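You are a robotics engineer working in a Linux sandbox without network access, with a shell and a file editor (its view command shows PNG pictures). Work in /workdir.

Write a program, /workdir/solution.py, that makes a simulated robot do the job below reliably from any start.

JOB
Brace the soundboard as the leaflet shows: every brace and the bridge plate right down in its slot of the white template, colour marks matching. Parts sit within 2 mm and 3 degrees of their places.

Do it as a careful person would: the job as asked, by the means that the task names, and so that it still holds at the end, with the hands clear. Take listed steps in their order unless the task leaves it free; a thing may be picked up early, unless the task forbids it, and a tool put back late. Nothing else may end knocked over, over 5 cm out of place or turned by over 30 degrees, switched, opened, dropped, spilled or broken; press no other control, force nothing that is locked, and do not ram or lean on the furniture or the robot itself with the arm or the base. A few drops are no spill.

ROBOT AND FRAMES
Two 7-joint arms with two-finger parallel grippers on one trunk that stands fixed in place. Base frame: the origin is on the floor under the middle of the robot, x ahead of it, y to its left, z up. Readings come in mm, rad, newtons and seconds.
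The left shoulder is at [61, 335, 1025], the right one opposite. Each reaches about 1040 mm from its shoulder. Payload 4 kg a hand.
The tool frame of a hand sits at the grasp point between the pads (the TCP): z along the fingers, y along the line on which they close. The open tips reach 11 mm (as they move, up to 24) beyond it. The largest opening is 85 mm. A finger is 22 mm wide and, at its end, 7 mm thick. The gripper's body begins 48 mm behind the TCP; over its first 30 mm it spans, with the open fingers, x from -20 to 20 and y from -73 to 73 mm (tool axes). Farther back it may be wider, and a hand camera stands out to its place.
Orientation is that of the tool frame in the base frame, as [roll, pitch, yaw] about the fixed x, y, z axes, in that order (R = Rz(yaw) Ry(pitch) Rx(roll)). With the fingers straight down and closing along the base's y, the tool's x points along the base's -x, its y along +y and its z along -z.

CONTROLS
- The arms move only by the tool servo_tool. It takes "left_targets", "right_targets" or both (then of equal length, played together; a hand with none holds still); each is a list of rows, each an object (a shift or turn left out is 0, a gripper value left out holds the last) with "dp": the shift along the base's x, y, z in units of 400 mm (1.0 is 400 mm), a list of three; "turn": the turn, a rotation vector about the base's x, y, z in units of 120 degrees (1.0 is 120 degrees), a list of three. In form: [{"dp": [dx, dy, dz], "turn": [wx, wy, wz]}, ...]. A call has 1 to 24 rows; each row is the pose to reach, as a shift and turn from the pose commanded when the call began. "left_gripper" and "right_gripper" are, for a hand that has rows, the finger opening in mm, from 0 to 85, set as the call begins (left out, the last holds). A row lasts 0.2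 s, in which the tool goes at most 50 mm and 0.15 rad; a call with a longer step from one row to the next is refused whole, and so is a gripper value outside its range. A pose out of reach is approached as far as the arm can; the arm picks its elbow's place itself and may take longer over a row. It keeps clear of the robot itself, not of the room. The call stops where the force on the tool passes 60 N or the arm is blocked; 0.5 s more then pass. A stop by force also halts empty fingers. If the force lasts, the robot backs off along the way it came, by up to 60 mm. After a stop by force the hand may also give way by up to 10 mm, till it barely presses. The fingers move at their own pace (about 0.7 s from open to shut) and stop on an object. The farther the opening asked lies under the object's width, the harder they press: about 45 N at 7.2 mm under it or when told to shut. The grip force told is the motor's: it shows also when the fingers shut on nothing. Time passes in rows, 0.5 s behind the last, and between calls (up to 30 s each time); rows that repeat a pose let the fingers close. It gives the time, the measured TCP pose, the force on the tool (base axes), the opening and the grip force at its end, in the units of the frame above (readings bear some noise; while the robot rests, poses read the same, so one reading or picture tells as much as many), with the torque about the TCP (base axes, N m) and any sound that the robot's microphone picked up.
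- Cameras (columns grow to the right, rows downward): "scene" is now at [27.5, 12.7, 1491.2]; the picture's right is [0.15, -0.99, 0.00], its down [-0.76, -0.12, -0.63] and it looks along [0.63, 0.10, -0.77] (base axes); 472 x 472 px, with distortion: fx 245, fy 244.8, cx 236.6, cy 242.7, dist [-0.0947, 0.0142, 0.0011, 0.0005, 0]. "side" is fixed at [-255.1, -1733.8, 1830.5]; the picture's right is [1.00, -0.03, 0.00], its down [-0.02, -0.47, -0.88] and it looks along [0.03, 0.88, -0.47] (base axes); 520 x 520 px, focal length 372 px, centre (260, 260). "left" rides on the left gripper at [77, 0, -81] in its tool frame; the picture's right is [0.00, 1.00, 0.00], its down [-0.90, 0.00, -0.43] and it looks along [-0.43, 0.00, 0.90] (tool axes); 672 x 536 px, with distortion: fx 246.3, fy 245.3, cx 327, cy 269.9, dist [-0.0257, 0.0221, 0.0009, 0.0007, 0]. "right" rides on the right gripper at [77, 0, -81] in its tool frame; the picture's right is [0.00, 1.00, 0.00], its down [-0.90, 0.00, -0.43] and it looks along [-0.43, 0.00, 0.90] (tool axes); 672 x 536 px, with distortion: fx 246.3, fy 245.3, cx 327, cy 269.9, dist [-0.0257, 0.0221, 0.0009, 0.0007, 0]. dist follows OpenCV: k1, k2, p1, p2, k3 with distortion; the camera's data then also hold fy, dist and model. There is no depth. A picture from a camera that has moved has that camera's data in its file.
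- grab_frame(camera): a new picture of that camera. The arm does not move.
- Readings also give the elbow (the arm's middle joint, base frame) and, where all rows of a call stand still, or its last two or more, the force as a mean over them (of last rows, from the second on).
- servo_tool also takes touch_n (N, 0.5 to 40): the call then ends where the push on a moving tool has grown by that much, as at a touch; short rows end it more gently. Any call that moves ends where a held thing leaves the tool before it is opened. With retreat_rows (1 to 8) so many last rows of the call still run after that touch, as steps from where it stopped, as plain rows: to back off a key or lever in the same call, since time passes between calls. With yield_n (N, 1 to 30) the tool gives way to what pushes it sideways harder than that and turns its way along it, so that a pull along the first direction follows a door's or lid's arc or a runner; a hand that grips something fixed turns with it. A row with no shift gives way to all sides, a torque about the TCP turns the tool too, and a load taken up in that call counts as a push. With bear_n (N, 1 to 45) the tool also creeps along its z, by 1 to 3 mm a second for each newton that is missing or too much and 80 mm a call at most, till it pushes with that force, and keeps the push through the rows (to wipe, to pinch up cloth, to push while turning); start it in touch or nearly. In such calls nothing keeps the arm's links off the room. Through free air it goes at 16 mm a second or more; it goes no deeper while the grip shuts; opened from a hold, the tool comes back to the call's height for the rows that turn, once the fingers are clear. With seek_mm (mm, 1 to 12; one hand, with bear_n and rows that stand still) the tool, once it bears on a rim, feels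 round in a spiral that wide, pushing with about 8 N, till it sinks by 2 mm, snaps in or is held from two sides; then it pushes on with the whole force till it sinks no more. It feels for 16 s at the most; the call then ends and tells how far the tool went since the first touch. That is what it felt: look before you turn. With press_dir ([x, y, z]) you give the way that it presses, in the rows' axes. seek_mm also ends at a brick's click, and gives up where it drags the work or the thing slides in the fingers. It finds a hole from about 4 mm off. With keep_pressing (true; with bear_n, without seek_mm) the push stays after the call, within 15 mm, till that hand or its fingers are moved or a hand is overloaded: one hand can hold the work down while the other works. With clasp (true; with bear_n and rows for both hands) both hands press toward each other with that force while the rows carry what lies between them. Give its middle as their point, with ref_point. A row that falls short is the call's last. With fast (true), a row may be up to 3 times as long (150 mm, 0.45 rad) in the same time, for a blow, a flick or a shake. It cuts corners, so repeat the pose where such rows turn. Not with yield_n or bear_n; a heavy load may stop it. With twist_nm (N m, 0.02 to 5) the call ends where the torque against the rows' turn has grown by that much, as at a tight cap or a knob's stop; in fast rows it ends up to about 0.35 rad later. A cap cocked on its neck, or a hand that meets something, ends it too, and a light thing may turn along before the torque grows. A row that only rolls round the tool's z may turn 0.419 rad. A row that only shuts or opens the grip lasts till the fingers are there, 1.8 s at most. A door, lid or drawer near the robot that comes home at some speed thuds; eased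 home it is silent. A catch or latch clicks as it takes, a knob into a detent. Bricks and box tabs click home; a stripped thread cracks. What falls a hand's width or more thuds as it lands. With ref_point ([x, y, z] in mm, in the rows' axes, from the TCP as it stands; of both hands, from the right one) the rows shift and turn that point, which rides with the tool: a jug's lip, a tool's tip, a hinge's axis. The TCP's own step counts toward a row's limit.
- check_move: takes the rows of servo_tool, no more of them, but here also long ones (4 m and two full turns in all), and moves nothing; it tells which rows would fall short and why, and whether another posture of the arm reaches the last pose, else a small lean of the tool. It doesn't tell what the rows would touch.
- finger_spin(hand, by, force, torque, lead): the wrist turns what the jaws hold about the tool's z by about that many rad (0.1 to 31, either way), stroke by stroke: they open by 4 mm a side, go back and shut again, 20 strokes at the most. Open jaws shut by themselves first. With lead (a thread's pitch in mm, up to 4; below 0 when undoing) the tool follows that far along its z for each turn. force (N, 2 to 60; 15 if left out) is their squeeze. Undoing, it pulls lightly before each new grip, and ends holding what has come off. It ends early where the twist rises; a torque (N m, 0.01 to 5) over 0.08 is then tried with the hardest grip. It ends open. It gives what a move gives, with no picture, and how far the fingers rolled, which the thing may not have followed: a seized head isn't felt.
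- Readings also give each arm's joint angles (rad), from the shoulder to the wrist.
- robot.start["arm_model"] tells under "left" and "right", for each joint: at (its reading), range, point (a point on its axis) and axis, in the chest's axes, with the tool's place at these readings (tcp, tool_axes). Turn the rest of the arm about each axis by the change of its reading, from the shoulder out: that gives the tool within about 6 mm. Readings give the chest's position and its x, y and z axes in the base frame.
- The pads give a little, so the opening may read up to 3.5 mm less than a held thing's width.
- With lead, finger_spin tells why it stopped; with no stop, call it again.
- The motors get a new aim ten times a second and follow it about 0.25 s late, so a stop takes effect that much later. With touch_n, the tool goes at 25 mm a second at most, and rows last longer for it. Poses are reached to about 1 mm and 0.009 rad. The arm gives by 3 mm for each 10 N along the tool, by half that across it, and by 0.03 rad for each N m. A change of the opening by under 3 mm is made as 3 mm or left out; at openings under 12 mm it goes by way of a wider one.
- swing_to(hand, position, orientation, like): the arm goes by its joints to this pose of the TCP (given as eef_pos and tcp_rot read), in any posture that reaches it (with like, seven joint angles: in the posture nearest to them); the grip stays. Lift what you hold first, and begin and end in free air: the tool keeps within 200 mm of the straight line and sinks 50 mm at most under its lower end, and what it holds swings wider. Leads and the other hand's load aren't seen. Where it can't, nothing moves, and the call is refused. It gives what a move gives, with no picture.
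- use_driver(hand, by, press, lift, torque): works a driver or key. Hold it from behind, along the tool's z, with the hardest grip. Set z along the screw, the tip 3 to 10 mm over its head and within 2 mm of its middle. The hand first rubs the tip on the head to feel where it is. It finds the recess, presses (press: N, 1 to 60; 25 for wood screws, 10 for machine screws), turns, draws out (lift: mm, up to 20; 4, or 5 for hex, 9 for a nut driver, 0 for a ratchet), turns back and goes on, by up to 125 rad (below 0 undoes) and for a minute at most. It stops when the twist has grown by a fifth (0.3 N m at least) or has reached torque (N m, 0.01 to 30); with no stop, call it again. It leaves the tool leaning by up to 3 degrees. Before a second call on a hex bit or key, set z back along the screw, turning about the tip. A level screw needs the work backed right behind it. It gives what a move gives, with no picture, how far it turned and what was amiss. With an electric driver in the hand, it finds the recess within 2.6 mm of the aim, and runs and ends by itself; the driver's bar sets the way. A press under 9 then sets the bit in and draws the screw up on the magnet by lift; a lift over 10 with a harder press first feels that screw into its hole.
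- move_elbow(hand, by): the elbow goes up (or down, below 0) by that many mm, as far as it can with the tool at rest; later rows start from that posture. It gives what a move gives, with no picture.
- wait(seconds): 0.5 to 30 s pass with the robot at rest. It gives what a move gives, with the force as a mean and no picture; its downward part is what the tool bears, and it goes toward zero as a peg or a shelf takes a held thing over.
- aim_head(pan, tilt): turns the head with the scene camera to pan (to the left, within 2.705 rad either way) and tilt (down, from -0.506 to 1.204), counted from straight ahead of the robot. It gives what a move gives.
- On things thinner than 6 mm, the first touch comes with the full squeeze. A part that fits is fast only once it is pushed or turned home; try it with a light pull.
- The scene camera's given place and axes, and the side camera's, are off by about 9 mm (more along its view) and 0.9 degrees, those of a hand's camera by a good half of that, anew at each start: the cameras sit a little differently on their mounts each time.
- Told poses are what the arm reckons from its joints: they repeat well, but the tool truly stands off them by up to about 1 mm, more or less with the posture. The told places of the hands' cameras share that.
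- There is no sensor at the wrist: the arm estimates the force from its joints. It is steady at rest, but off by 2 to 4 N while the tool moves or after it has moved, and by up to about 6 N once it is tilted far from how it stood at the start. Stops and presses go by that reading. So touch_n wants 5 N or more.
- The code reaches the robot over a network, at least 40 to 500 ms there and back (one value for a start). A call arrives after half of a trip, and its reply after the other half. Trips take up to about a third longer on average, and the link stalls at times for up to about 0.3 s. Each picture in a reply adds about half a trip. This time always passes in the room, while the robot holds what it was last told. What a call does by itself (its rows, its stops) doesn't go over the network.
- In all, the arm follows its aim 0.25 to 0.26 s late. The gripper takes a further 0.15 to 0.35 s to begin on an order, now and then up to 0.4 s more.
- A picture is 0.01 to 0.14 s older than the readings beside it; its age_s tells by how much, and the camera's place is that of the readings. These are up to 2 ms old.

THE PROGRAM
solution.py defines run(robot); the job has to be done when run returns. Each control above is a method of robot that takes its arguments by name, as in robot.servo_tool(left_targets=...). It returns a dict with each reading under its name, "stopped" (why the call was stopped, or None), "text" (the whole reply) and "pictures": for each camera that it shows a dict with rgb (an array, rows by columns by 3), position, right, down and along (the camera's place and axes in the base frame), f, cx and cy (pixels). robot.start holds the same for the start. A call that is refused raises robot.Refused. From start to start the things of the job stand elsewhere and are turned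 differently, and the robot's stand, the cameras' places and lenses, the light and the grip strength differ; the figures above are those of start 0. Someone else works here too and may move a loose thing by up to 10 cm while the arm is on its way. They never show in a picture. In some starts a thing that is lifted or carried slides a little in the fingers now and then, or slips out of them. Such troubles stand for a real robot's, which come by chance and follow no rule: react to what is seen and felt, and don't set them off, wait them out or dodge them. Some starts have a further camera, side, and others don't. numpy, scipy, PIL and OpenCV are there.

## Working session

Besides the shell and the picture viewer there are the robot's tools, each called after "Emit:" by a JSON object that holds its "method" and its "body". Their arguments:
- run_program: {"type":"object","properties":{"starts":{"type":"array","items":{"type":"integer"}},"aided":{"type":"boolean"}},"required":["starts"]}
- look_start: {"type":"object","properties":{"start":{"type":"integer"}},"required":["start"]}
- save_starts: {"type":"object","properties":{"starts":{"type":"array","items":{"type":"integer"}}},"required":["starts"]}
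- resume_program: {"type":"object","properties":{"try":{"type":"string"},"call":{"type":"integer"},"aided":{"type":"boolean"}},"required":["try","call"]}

Start 0 reads:
clock: 0.0
left_eef_pos: [499.5, 412.4, 1087.6]
left_tcp_rot: [-3.141, -0.002, -3.14]
left_contact_force: [0.0, 0.0, 0.0]
left_wrist_torque: [0.0, 0.0, 0.0]
left_finger_gap: 85.1
left_grasp_force: 0.1
left_joint angles: [0.229, 0.351, 0.623, 1.346, -0.202, 1.508, -2.766]
left_elbow: [206.2, 303.1, 1419.0]
right_eef_pos: [376.1, 9.7, 1070.6]
right_tcp_rot: [-3.142, 0.0, 3.142]
right_contact_force: [0.0, 0.0, 0.0]
right_wrist_torque: [0.0, 0.0, 0.0]
right_finger_gap: 85.1
right_grasp_force: 0.2
right_joint angles: [0.813, 0.37, -0.009, 1.319, 0.003, 1.452, 2.32]
right_elbow: [168.1, -223.1, 1416.8]
chest position: [0.0, 0.0, 1024.7]
chest axes: [[1.0, 0.0, 0.0], [0.0, 1.0, 0.0], [0.0, 0.0, 1.0]]
head pan, tilt: [0.152, 0.885]
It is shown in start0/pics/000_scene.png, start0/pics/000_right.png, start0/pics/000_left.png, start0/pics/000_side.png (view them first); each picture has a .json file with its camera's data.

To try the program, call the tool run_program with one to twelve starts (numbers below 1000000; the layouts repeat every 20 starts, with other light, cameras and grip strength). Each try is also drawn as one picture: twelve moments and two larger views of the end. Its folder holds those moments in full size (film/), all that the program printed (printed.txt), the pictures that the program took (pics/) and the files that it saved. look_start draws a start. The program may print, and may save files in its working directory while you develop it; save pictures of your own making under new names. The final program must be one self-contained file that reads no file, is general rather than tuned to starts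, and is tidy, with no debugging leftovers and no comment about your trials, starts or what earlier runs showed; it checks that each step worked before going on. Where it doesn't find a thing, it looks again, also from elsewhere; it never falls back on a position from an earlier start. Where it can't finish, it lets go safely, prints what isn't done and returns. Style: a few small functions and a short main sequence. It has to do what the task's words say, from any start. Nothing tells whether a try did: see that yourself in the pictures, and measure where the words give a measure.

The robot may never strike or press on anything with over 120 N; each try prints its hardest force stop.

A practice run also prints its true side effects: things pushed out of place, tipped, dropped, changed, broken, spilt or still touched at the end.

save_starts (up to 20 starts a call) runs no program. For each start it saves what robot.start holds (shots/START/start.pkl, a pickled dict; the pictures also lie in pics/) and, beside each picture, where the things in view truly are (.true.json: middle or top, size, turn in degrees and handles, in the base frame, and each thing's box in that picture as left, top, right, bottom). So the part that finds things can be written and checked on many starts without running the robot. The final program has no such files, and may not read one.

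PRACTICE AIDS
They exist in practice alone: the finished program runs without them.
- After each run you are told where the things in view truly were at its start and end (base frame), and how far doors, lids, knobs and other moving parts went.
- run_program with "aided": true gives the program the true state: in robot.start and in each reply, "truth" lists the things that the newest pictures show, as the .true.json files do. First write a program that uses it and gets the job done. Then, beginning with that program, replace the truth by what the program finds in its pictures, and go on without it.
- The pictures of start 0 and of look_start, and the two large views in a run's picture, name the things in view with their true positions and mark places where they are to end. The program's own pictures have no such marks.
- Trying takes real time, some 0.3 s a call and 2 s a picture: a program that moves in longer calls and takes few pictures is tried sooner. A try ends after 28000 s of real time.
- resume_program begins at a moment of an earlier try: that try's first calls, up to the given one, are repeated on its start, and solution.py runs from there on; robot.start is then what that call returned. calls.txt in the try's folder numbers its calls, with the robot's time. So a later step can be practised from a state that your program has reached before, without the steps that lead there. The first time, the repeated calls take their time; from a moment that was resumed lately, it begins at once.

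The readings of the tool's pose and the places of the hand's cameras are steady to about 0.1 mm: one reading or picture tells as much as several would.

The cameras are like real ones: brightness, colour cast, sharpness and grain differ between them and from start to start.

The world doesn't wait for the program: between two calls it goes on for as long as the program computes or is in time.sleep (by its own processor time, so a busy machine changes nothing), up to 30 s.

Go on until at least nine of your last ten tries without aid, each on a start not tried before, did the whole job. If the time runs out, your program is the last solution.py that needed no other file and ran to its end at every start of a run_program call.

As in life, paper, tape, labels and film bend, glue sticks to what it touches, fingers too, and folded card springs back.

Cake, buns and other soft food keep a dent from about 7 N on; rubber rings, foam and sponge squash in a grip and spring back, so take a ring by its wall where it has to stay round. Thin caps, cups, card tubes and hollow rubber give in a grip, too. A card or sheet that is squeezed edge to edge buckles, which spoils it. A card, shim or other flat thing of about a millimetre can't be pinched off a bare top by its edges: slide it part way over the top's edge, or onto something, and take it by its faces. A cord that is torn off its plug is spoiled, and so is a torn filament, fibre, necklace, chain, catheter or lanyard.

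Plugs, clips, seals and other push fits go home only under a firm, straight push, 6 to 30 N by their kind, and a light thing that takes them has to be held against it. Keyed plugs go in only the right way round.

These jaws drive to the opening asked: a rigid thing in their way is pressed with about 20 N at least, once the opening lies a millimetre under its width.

```bash
cd /workdir; ls -laR . | head -50; cat start0/pics/*.json; nproc; python3 -c "import cv2, scipy, numpy; print(cv2.__version__, scipy.__version__, numpy.__version__)"
```

```text
.:
total 16
drwxr-xr-x  4 agent agent 4096 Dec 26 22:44 .
drwxr-xr-x 22 root  root  4096 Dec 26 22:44 ..
drwxr-xr-x  2 agent agent 4096 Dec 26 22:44 pics
drwxr-xr-x  3 agent agent 4096 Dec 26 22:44 start0

./pics:
total 8
drwxr-xr-x 2 agent agent 4096 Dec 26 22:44 .
drwxr-xr-x 4 agent agent 4096 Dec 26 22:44 ..

./start0:
total 12
drwxr-xr-x 3 agent agent 4096 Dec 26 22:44 .
drwxr-xr-x 4 agent agent 4096 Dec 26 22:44 ..
drwxr-xr-x 2 agent agent 4096 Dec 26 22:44 pics

./start0/pics:
total 1620
drwxr-xr-x 2 agent agent   4096 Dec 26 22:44 .
drwxr-xr-x 3 agent agent   4096 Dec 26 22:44 ..
-rw-r--r-- 1 agent agent    268 Jan  1  1970 000_left.json
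-rw-r--r-- 1 agent agent 441008 Jan  1  1970 000_left.png
-rw-r--r-- 1 agent agent    269 Jan  1  1970 000_right.json
-rw-r--r-- 1 agent agent 422448 Jan  1  1970 000_right.png
-rw-r--r-- 1 agent agent    271 Jan  1  1970 000_scene.json
-rw-r--r-- 1 agent agent 349200 Jan  1  1970 000_scene.png
-rw-r--r-- 1 agent agent    198 Jan  1  1970 000_side.json
-rw-r--r-- 1 agent agent 412692 Jan  1  1970 000_side.png
{"position": [423.6, 411.9, 1168.6], "right": [-0.001, 1.0, -0.0003], "down": [0.9038, 0.001, 0.428], "along": [0.428, 0.0002, -0.9038], "f": 246.3, "cx": 327.0, "cy": 269.9, "fy": 245.3, "dist": [-0.0257, 0.0221, 0.0009, 0.0007, 0], "model": "radial", "age_s": 0.018}{"position": [298.2, 9.2, 1152.2], "right": [0.0014, 1.0, -0.0004], "down": [0.9026, -0.001, 0.4306], "along": [0.4306, -0.001, -0.9026], "f": 246.3, "cx": 327.0, "cy": 269.9, "fy": 245.3, "dist": [-0.0257, 0.0221, 0.0009, 0.0007, 0], "model": "radial", "age_s": 0.018}{"position": [27.5, 12.7, 1491.2], "right": [0.1506, -0.9886, 0.0], "down": [-0.7647, -0.1165, -0.6337], "along": [0.6265, 0.0955, -0.7735], "f": 245.0, "cx": 236.6, "cy": 242.7, "fy": 244.8, "dist": [-0.0947, 0.0142, 0.0011, 0.0005, 0], "model": "radial", "age_s": 0.02}{"position": [-255.1, -1733.8, 1830.5], "right": [0.9995, -0.0325, 0.0], "down": [-0.0154, -0.4727, -0.8811], "along": [0.0286, 0.8806, -0.473], "f": 371.5, "cx": 260.0, "cy": 260.0, "age_s": 0.025}2
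4.12.0 1.16.1 2.3.5
```

View /workdir/start0/pics/000_scene.png

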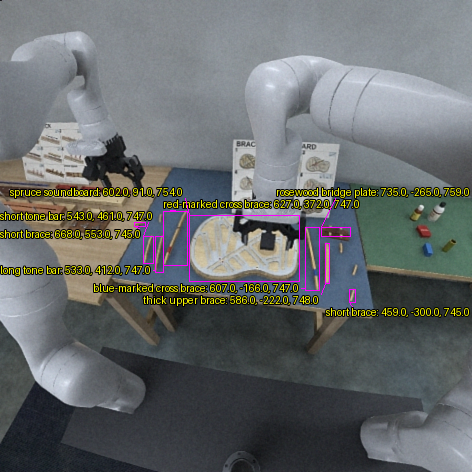

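View /workdir/start0/pics/000_right.png

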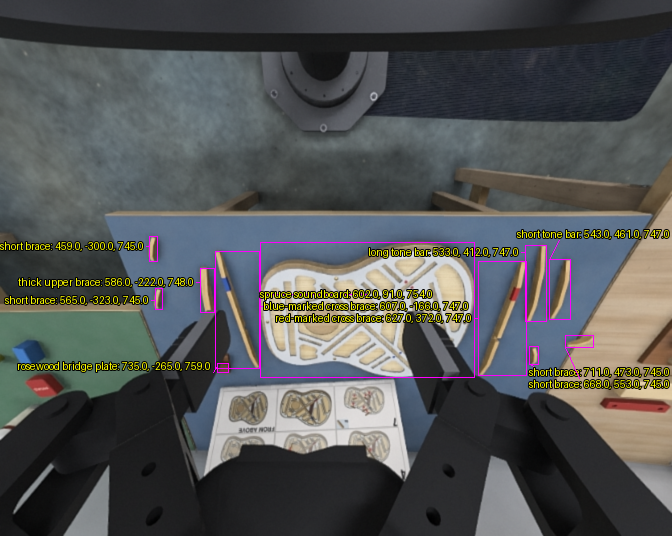

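View /workdir/start0/pics/000_left.png

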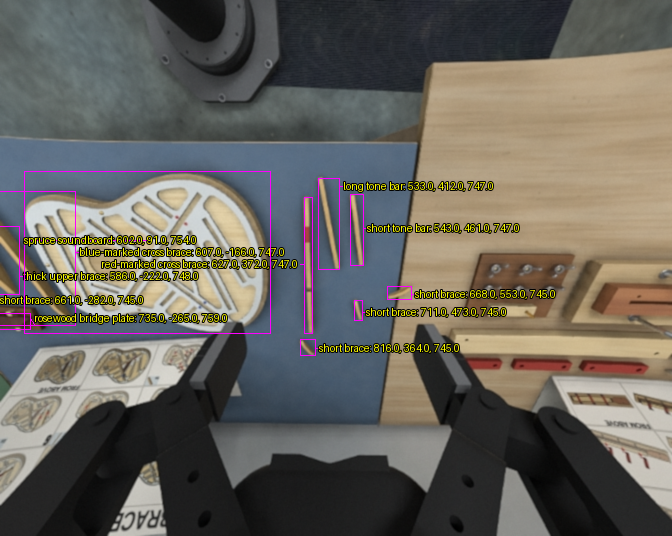

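View /workdir/start0/pics/000_side.png

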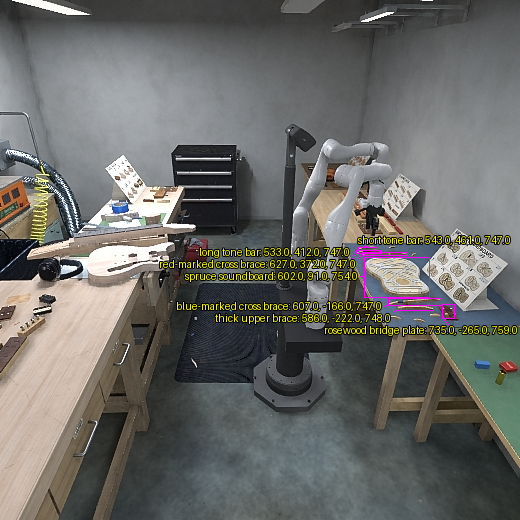

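Emit:
{"method": "save_starts", "body": {"starts": [0,1,2,3,4,5,6,7,8,9,10,11,12,13,14,15,16,17,18,19]}}

```text
shots/0: start.pkl, pics/000_scene.true.json, pics/000_right.true.json, pics/000_left.true.json, pics/000_side.true.json
shots/1: start.pkl, pics/000_scene.true.json, pics/000_right.true.json, pics/000_left.true.json, pics/000_side.true.json
shots/2: start.pkl, pics/000_scene.true.json, pics/000_right.true.json, pics/000_left.true.json, pics/000_side.true.json
shots/3: start.pkl, pics/000_scene.true.json, pics/000_right.true.json, pics/000_left.true.json, pics/000_side.true.json
shots/4: start.pkl, pics/000_scene.true.json, pics/000_right.true.json, pics/000_left.true.json, pics/000_side.true.json
shots/5: start.pkl, pics/000_scene.true.json, pics/000_right.true.json, pics/000_left.true.json, pics/000_side.true.json
shots/6: start.pkl, pics/000_scene.true.json, pics/000_right.true.json, pics/000_left.true.json, pics/000_side.true.json
shots/7: start.pkl, pics/000_scene.true.json, pics/000_right.true.json, pics/000_left.true.json, pics/000_side.true.json
shots/8: start.pkl, pics/000_scene.true.json, pics/000_right.true.json, pics/000_left.true.json, pics/000_side.true.json
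shots/9: start.pkl, pics/000_scene.true.json, pics/000_right.true.json, pics/000_left.true.json, pics/000_side.true.json
shots/10: start.pkl, pics/000_scene.true.json, pics/000_right.true.json, pics/000_left.true.json, pics/000_side.true.json
shots/11: start.pkl, pics/000_scene.true.json, pics/000_right.true.json, pics/000_left.true.json, pics/000_side.true.json
shots/12: start.pkl, pics/000_scene.true.json, pics/000_right.true.json, pics/000_left.true.json, pics/000_side.true.json
shots/13: start.pkl, pics/000_scene.true.json, pics/000_right.true.json, pics/000_left.true.json, pics/000_side.true.json
shots/14: start.pkl, pics/000_scene.true.json, pics/000_right.true.json, pics/000_left.true.json, pics/000_side.true.json
shots/15: start.pkl, pics/000_scene.true.json, pics/000_right.true.json, pics/000_left.true.json, pics/000_side.true.json
shots/16: start.pkl, pics/000_scene.true.json, pics/000_right.true.json, pics/000_left.true.json, pics/000_side.true.json
shots/17: start.pkl, pics/000_scene.true.json, pics/000_right.true.json, pics/000_left.true.json, pics/000_side.true.json
shots/18: start.pkl, pics/000_scene.true.json, pics/000_right.true.json, pics/000_left.true.json, pics/000_side.true.json
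shots/19: start.pkl, pics/000_scene.true.json, pics/000_right.true.json, pics/000_left.true.json, pics/000_side.true.json
```

```bash
cd /workdir; ls -R shots/0; cat shots/0/pics/000_right.true.json; echo; cat shots/0/pics/000_left.true.json; python3 -c "
import pickle
s=pickle.load(open('shots/0/start.pkl','rb'))
for k,v in s.items():
    if k=='pictures':
        for c,p in v.items(): print(c,{a:(b.shape if hasattr(b,'shape') and b.ndim>1 else b) for a,b in p.items()})
    else: print(k, repr(v))
"
```

```text
shots/0:
pics
start.pkl

shots/0/pics:
000_left.json
000_left.png
000_left.true.json
000_right.json
000_right.png
000_right.true.json
000_scene.json
000_scene.png
000_scene.true.json
000_side.json
000_side.png
000_side.true.json
{"time_s": 0.0, "things": [{"name": "red-marked cross brace", "centre": [627.0, 372.0, 747.0], "size": [290.0, 8.0, 15.0], "yaw": 0.0, "tilt": 0, "foot_top_z": [740.0, 755.0], "box": [478, 261, 526, 375]}, {"name": "blue-marked cross brace", "centre": [607.0, -166.0, 747.0], "size": [290.0, 8.0, 15.0], "yaw": 7.0, "tilt": 0, "foot_top_z": [740.0, 755.0], "box": [215, 251, 259, 368]}, {"name": "thick upper brace", "centre": [586.0, -222.0, 748.0], "size": [180.0, 12.0, 16.0], "yaw": -4.0, "tilt": 0, "foot_top_z": [740.0, 756.0], "box": [200, 268, 214, 312]}, {"name": "long tone bar", "centre": [533.0, 412.0, 747.0], "size": [168.0, 7.0, 13.0], "yaw": 11.0, "tilt": 0, "foot_top_z": [740.0, 753.0], "box": [525, 245, 546, 321]}, {"name": "short tone bar", "centre": [543.0, 461.0, 747.0], "size": [132.0, 7.0, 13.0], "yaw": 10.0, "tilt": 0, "foot_top_z": [740.0, 753.0], "box": [549, 259, 570, 319]}, {"name": "short brace", "centre": [816.0, 364.0, 745.0], "size": [48.0, 6.0, 11.0], "yaw": 34.0, "tilt": 0, "foot_top_z": [740.0, 751.0]}, {"name":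 "short brace", "centre": [711.0, 473.0, 745.0], "size": [48.0, 6.0, 11.0], "yaw": 16.0, "tilt": 0, "foot_top_z": [740.0, 751.0], "box": [529, 346, 538, 364]}, {"name": "short brace", "centre": [668.0, 553.0, 745.0], "size": [48.0, 6.0, 11.0], "yaw": 118.0, "tilt": 0, "foot_top_z": [740.0, 751.0], "box": [565, 335, 593, 347]}, {"name": "short brace", "centre": [459.0, -300.0, 745.0], "size": [48.0, 6.0, 11.0], "yaw": -19.0, "tilt": 0, "foot_top_z": [740.0, 751.0], "box": [149, 236, 157, 261]}, {"name": "short brace", "centre": [661.0, -282.0, 745.0], "size": [48.0, 6.0, 11.0], "yaw": 177.0, "tilt": 0, "foot_top_z": [740.0, 751.0]}, {"name": "short brace", "centre": [565.0, -323.0, 745.0], "size": [48.0, 6.0, 11.0], "yaw": -21.0, "tilt": 0, "foot_top_z": [740.0, 751.0], "box": [155, 288, 162, 309]}, {"name": "rosewood bridge plate", "centre": [735.0, -265.0, 759.0], "size": [28.0, 116.0, 3.0], "yaw": -5.0, "tilt": 0, "foot_top_z": [757.0, 760.0], "box": [217, 363, 228, 372]}, {"name": "spruce soundboard", "centre": [602.0, 91.0, 754.0], "size": [412.0, 315.0, 27.0], "yaw": -90.0, "tilt": 0, "foot_top_z": [740.0, 767.0], "box": [260, 242, 474, 377]}]}
{"time_s": 0.0, "things": [{"name": "red-marked cross brace", "centre": [627.0, 372.0, 747.0], "size": [290.0, 8.0, 15.0], "yaw": 0.0, "tilt": 0, "foot_top_z": [740.0, 755.0], "box": [304, 197, 312, 333]}, {"name": "blue-marked cross brace", "centre": [607.0, -166.0, 747.0], "size": [290.0, 8.0, 15.0], "yaw": 7.0, "tilt": 0, "foot_top_z": [740.0, 755.0], "box": [-24, 191, 75, 325]}, {"name": "thick upper brace", "centre": [586.0, -222.0, 748.0], "size": [180.0, 12.0, 16.0], "yaw": -4.0, "tilt": 0, "foot_top_z": [740.0, 756.0], "box": [-23, 226, 19, 294]}, {"name": "long tone bar", "centre": [533.0, 412.0, 747.0], "size": [168.0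, 7.0, 13.0], "yaw": 11.0, "tilt": 0, "foot_top_z": [740.0, 753.0], "box": [318, 178, 339, 269]}, {"name": "short tone bar", "centre": [543.0, 461.0, 747.0], "size": [132.0, 7.0, 13.0], "yaw": 10.0, "tilt": 0, "foot_top_z": [740.0, 753.0], "box": [350, 194, 363, 265]}, {"name": "short brace", "centre": [816.0, 364.0, 745.0], "size": [48.0, 6.0, 11.0], "yaw": 34.0, "tilt": 0, "foot_top_z": [740.0, 751.0], "box": [300, 339, 315, 355]}, {"name": "short brace", "centre": [711.0, 473.0, 745.0], "size": [48.0, 6.0, 11.0], "yaw": 16.0, "tilt": 0, "foot_top_z": [740.0, 751.0], "box": [354, 300, 362, 320]}, {"name": "short brace", "centre": [668.0, 553.0, 745.0], "size": [48.0, 6.0, 11.0], "yaw": 118.0, "tilt": 0, "foot_top_z": [740.0, 751.0], "box": [387, 286, 411, 299]}, {"name": "short brace", "centre": [459.0, -300.0, 745.0], "size": [48.0, 6.0, 11.0], "yaw": -19.0, "tilt": 0, "foot_top_z": [740.0, 751.0]}, {"name": "short brace", "centre": [661.0, -282.0, 745.0], "size": [48.0, 6.0, 11.0], "yaw": 177.0, "tilt": 0, "foot_top_z": [740.0, 751.0], "box": [-23, 281, -12, 298]}, {"name": "short brace", "centre": [565.0, -323.0, 745.0], "size": [48.0, 6.0, 11.0], "yaw": -21.0, "tilt": 0, "foot_top_z": [740.0, 751.0]}, {"name": "rosewood bridge plate", "centre": [735.0, -265.0, 759.0], "size": [28.0, 116.0, 3.0], "yaw": -5.0, "tilt": 0, "foot_top_z": [757.0, 760.0], "box": [-24, 313, 30, 329]}, {"name": "spruce soundboard", "centre": [602.0, 91.0, 754.0], "size": [412.0, 315.0, 27.0], "yaw": -90.0, "tilt": 0, "foot_top_z": [740.0, 767.0], "box": [24, 171, 270, 333]}]}stopped None
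text 'clock: 0.0\nleft_eef_pos: [499.5, 412.4, 1087.6]\nleft_tcp_rot: [-3.141, -0.002, -3.14]\nleft_contact_force: [0.0, 0.0, 0.0]\nleft_wrist_torque: [0.0, 0.0, 0.0]\nleft_finger_gap: 85.1\nleft_grasp_force: 0.1\nleft_joint angles: [0.229, 0.351, 0.623, 1.346, -0.202, 1.508, -2.766]\nleft_elbow: [206.2, 303.1, 1419.0]\nright_eef_pos: [376.1, 9.7, 1070.6]\nright_tcp_rot: [-3.142, 0.0, 3.142]\nright_contact_force: [0.0, 0.0, 0.0]\nright_wrist_torque: [0.0, 0.0, 0.0]\nright_finger_gap: 85.1\nright_grasp_force: 0.2\nright_joint angles: [0.813, 0.37, -0.009, 1.319, 0.003, 1.452, 2.32]\nright_elbow: [168.1, -223.1, 1416.8]\nchest position: [0.0, 0.0, 1024.7]\nchest axes: [[1.0, 0.0, 0.0], [0.0, 1.0, 0.0], [0.0, 0.0, 1.0]]\nhead pan, tilt: [0.152, 0.885]'
clock 0.0
left_eef_pos [499.5, 412.4, 1087.6]
left_tcp_rot [-3.141, -0.002, -3.14]
left_contact_force [0.0, 0.0, 0.0]
left_wrist_torque [0.0, 0.0, 0.0]
left_finger_gap 85.1
left_grasp_force 0.1
left_joint angles [0.229, 0.351, 0.623, 1.346, -0.202, 1.508, -2.766]
left_elbow [206.2, 303.1, 1419.0]
right_eef_pos [376.1, 9.7, 1070.6]
right_tcp_rot [-3.142, 0.0, 3.142]
right_contact_force [0.0, 0.0, 0.0]
right_wrist_torque [0.0, 0.0, 0.0]
right_finger_gap 85.1
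right_grasp_force 0.2
right_joint angles [0.813, 0.37, -0.009, 1.319, 0.003, 1.452, 2.32]
right_elbow [168.1, -223.1, 1416.8]
chest position [0.0, 0.0, 1024.7]
chest axes [[1.0, 0.0, 0.0], [0.0, 1.0, 0.0], [0.0, 0.0, 1.0]]
head pan, tilt [0.152, 0.885]
scene {'position': array([  27.5,   12.7, 1491.2]), 'right': array([ 0.1506, -0.9886,  0.    ]), 'down': array([-0.7647, -0.1165, -0.6337]), 'along': array([ 0.6265,  0.0955, -0.7735]), 'f': 245.0, 'cx': 236.6, 'cy': 242.7, 'fy': 244.8, 'dist': array([-0.0947,  0.0142,  0.0011,  0.0005,  0.    ]), 'model': 'radial', 'age_s': 0.02, 'rgb': (472, 472, 3)}
right {'position': array([ 298.2,    9.2, 1152.2]), 'right': array([ 1.4e-03,  1.0e+00, -4.0e-04]), 'down': array([ 0.9026, -0.001 ,  0.4306]), 'along': array([ 0.4306, -0.001 , -0.9026]), 'f': 246.3, 'cx': 327.0, 'cy': 269.9, 'fy': 245.3, 'dist': array([-0.0257,  0.0221,  0.0009,  0.0007,  0.    ]), 'model': 'radial', 'age_s': 0.018, 'rgb': (536, 672, 3)}
left {'position': array([ 423.6,  411.9, 1168.6]), 'right': array([-1.e-03,  1.e+00, -3.e-04]), 'down': array([0.9038, 0.001 , 0.428 ]), 'along': array([ 4.280e-01,  2.000e-04, -9.038e-01]), 'f': 246.3, 'cx': 327.0, 'cy': 269.9, 'fy': 245.3, 'dist': array([-0.0257,  0.0221,  0.0009,  0.0007,  0.    ]), 'model': 'radial', 'age_s': 0.018, 'rgb': (536, 672, 3)}
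side {'position': array([ -255.1, -1733.8,  1830.5]), 'right': array([ 0.9995, -0.0325,  0.    ]), 'down': array([-0.0154, -0.4727, -0.8811]), 'along': array([ 0.0286,  0.8806, -0.473 ]), 'f': 371.5, 'cx': 260.0, 'cy': 260.0, 'age_s': 0.025, 'rgb': (520, 520, 3)}
arm_model {'left': {'at': [0.22777, 0.35168, 0.62238, 1.34617, -0.20176, 1.50849, -2.76582], 'range': [[-3.05433, 3.05433], [-2.19911, 2.19911], [-3.05433, 3.05433], [0.03491, 2.53073], [-3.05433, 3.05433], [-2.04204, 2.04204], [-3.05433, 3.05433]], 'point': [[60.0, 330.0, -128.4], [61.2, 335.2, 0.0], [133.3, 325.1, 197.5], [206.1, 302.9, 393.7], [401.6, 373.8, 379.1], [499.9, 412.7, 372.4], [499.7, 412.5, 204.9]], 'axis': [[0.0, 0.0, -1.0], [0.2259, 0.9742, 0.0], [0.3356, -0.0778, 0.9388], [-0.3496, 0.9151, 0.2008], [0.9275, 0.3683, -0.0638], [-0.369, 0.9294, 0.0009], [-0.0018, 0.0002, -1.0]], 'slides': [False, False, False, False, False, False, False], 'tcp': [499.5, 412.6, 62.9], 'tool_axes': [[-1.0, -0.0021, 0.0018], [-0.0021, 1.0, 0.0002], [-0.0018, 0.0002, -1.0]]}, 'right': {'at': [0.8135, 0.36949, -0.00873, 1.31912, 0.00384, 1.45281, 2.31902], 'range': [[-3.05433, 3.05433], [-2.19911, 2.19911], [-3.05433, 3.05433], [0.03491, 2.53073], [-3.05433, 3.05433], [-2.04204, 2.04204], [-3.05433, 3.05433]], 'point': [[60.0, -330.0, -128.4], [63.9, -333.7, 0.0], [120.7, -282.9, 196.2], [168.2, -223.3, 392.4], [304.5, -67.4, 367.9], [376.0, 9.8, 355.5], [376.0, 9.9, 188.0]], 'axis': [[0.0, 0.0, 1.0], [-0.7266, 0.687, 0.0], [-0.2481, -0.2624, -0.9325], [-0.7322, 0.6811, 0.0032], [-0.6761, -0.7274, 0.1174], [-0.7325, 0.6807, -0.0007], [-0.0007, 0.0002, 1.0]], 'slides': [False, False, False, False, False, False, False], 'tcp': [376.1, 9.8, 46.0], 'tool_axes': [[-1.0, 0.0005, -0.0007], [0.0005, 1.0, -0.0002], [0.0007, -0.0002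, -1.0]]}}
```

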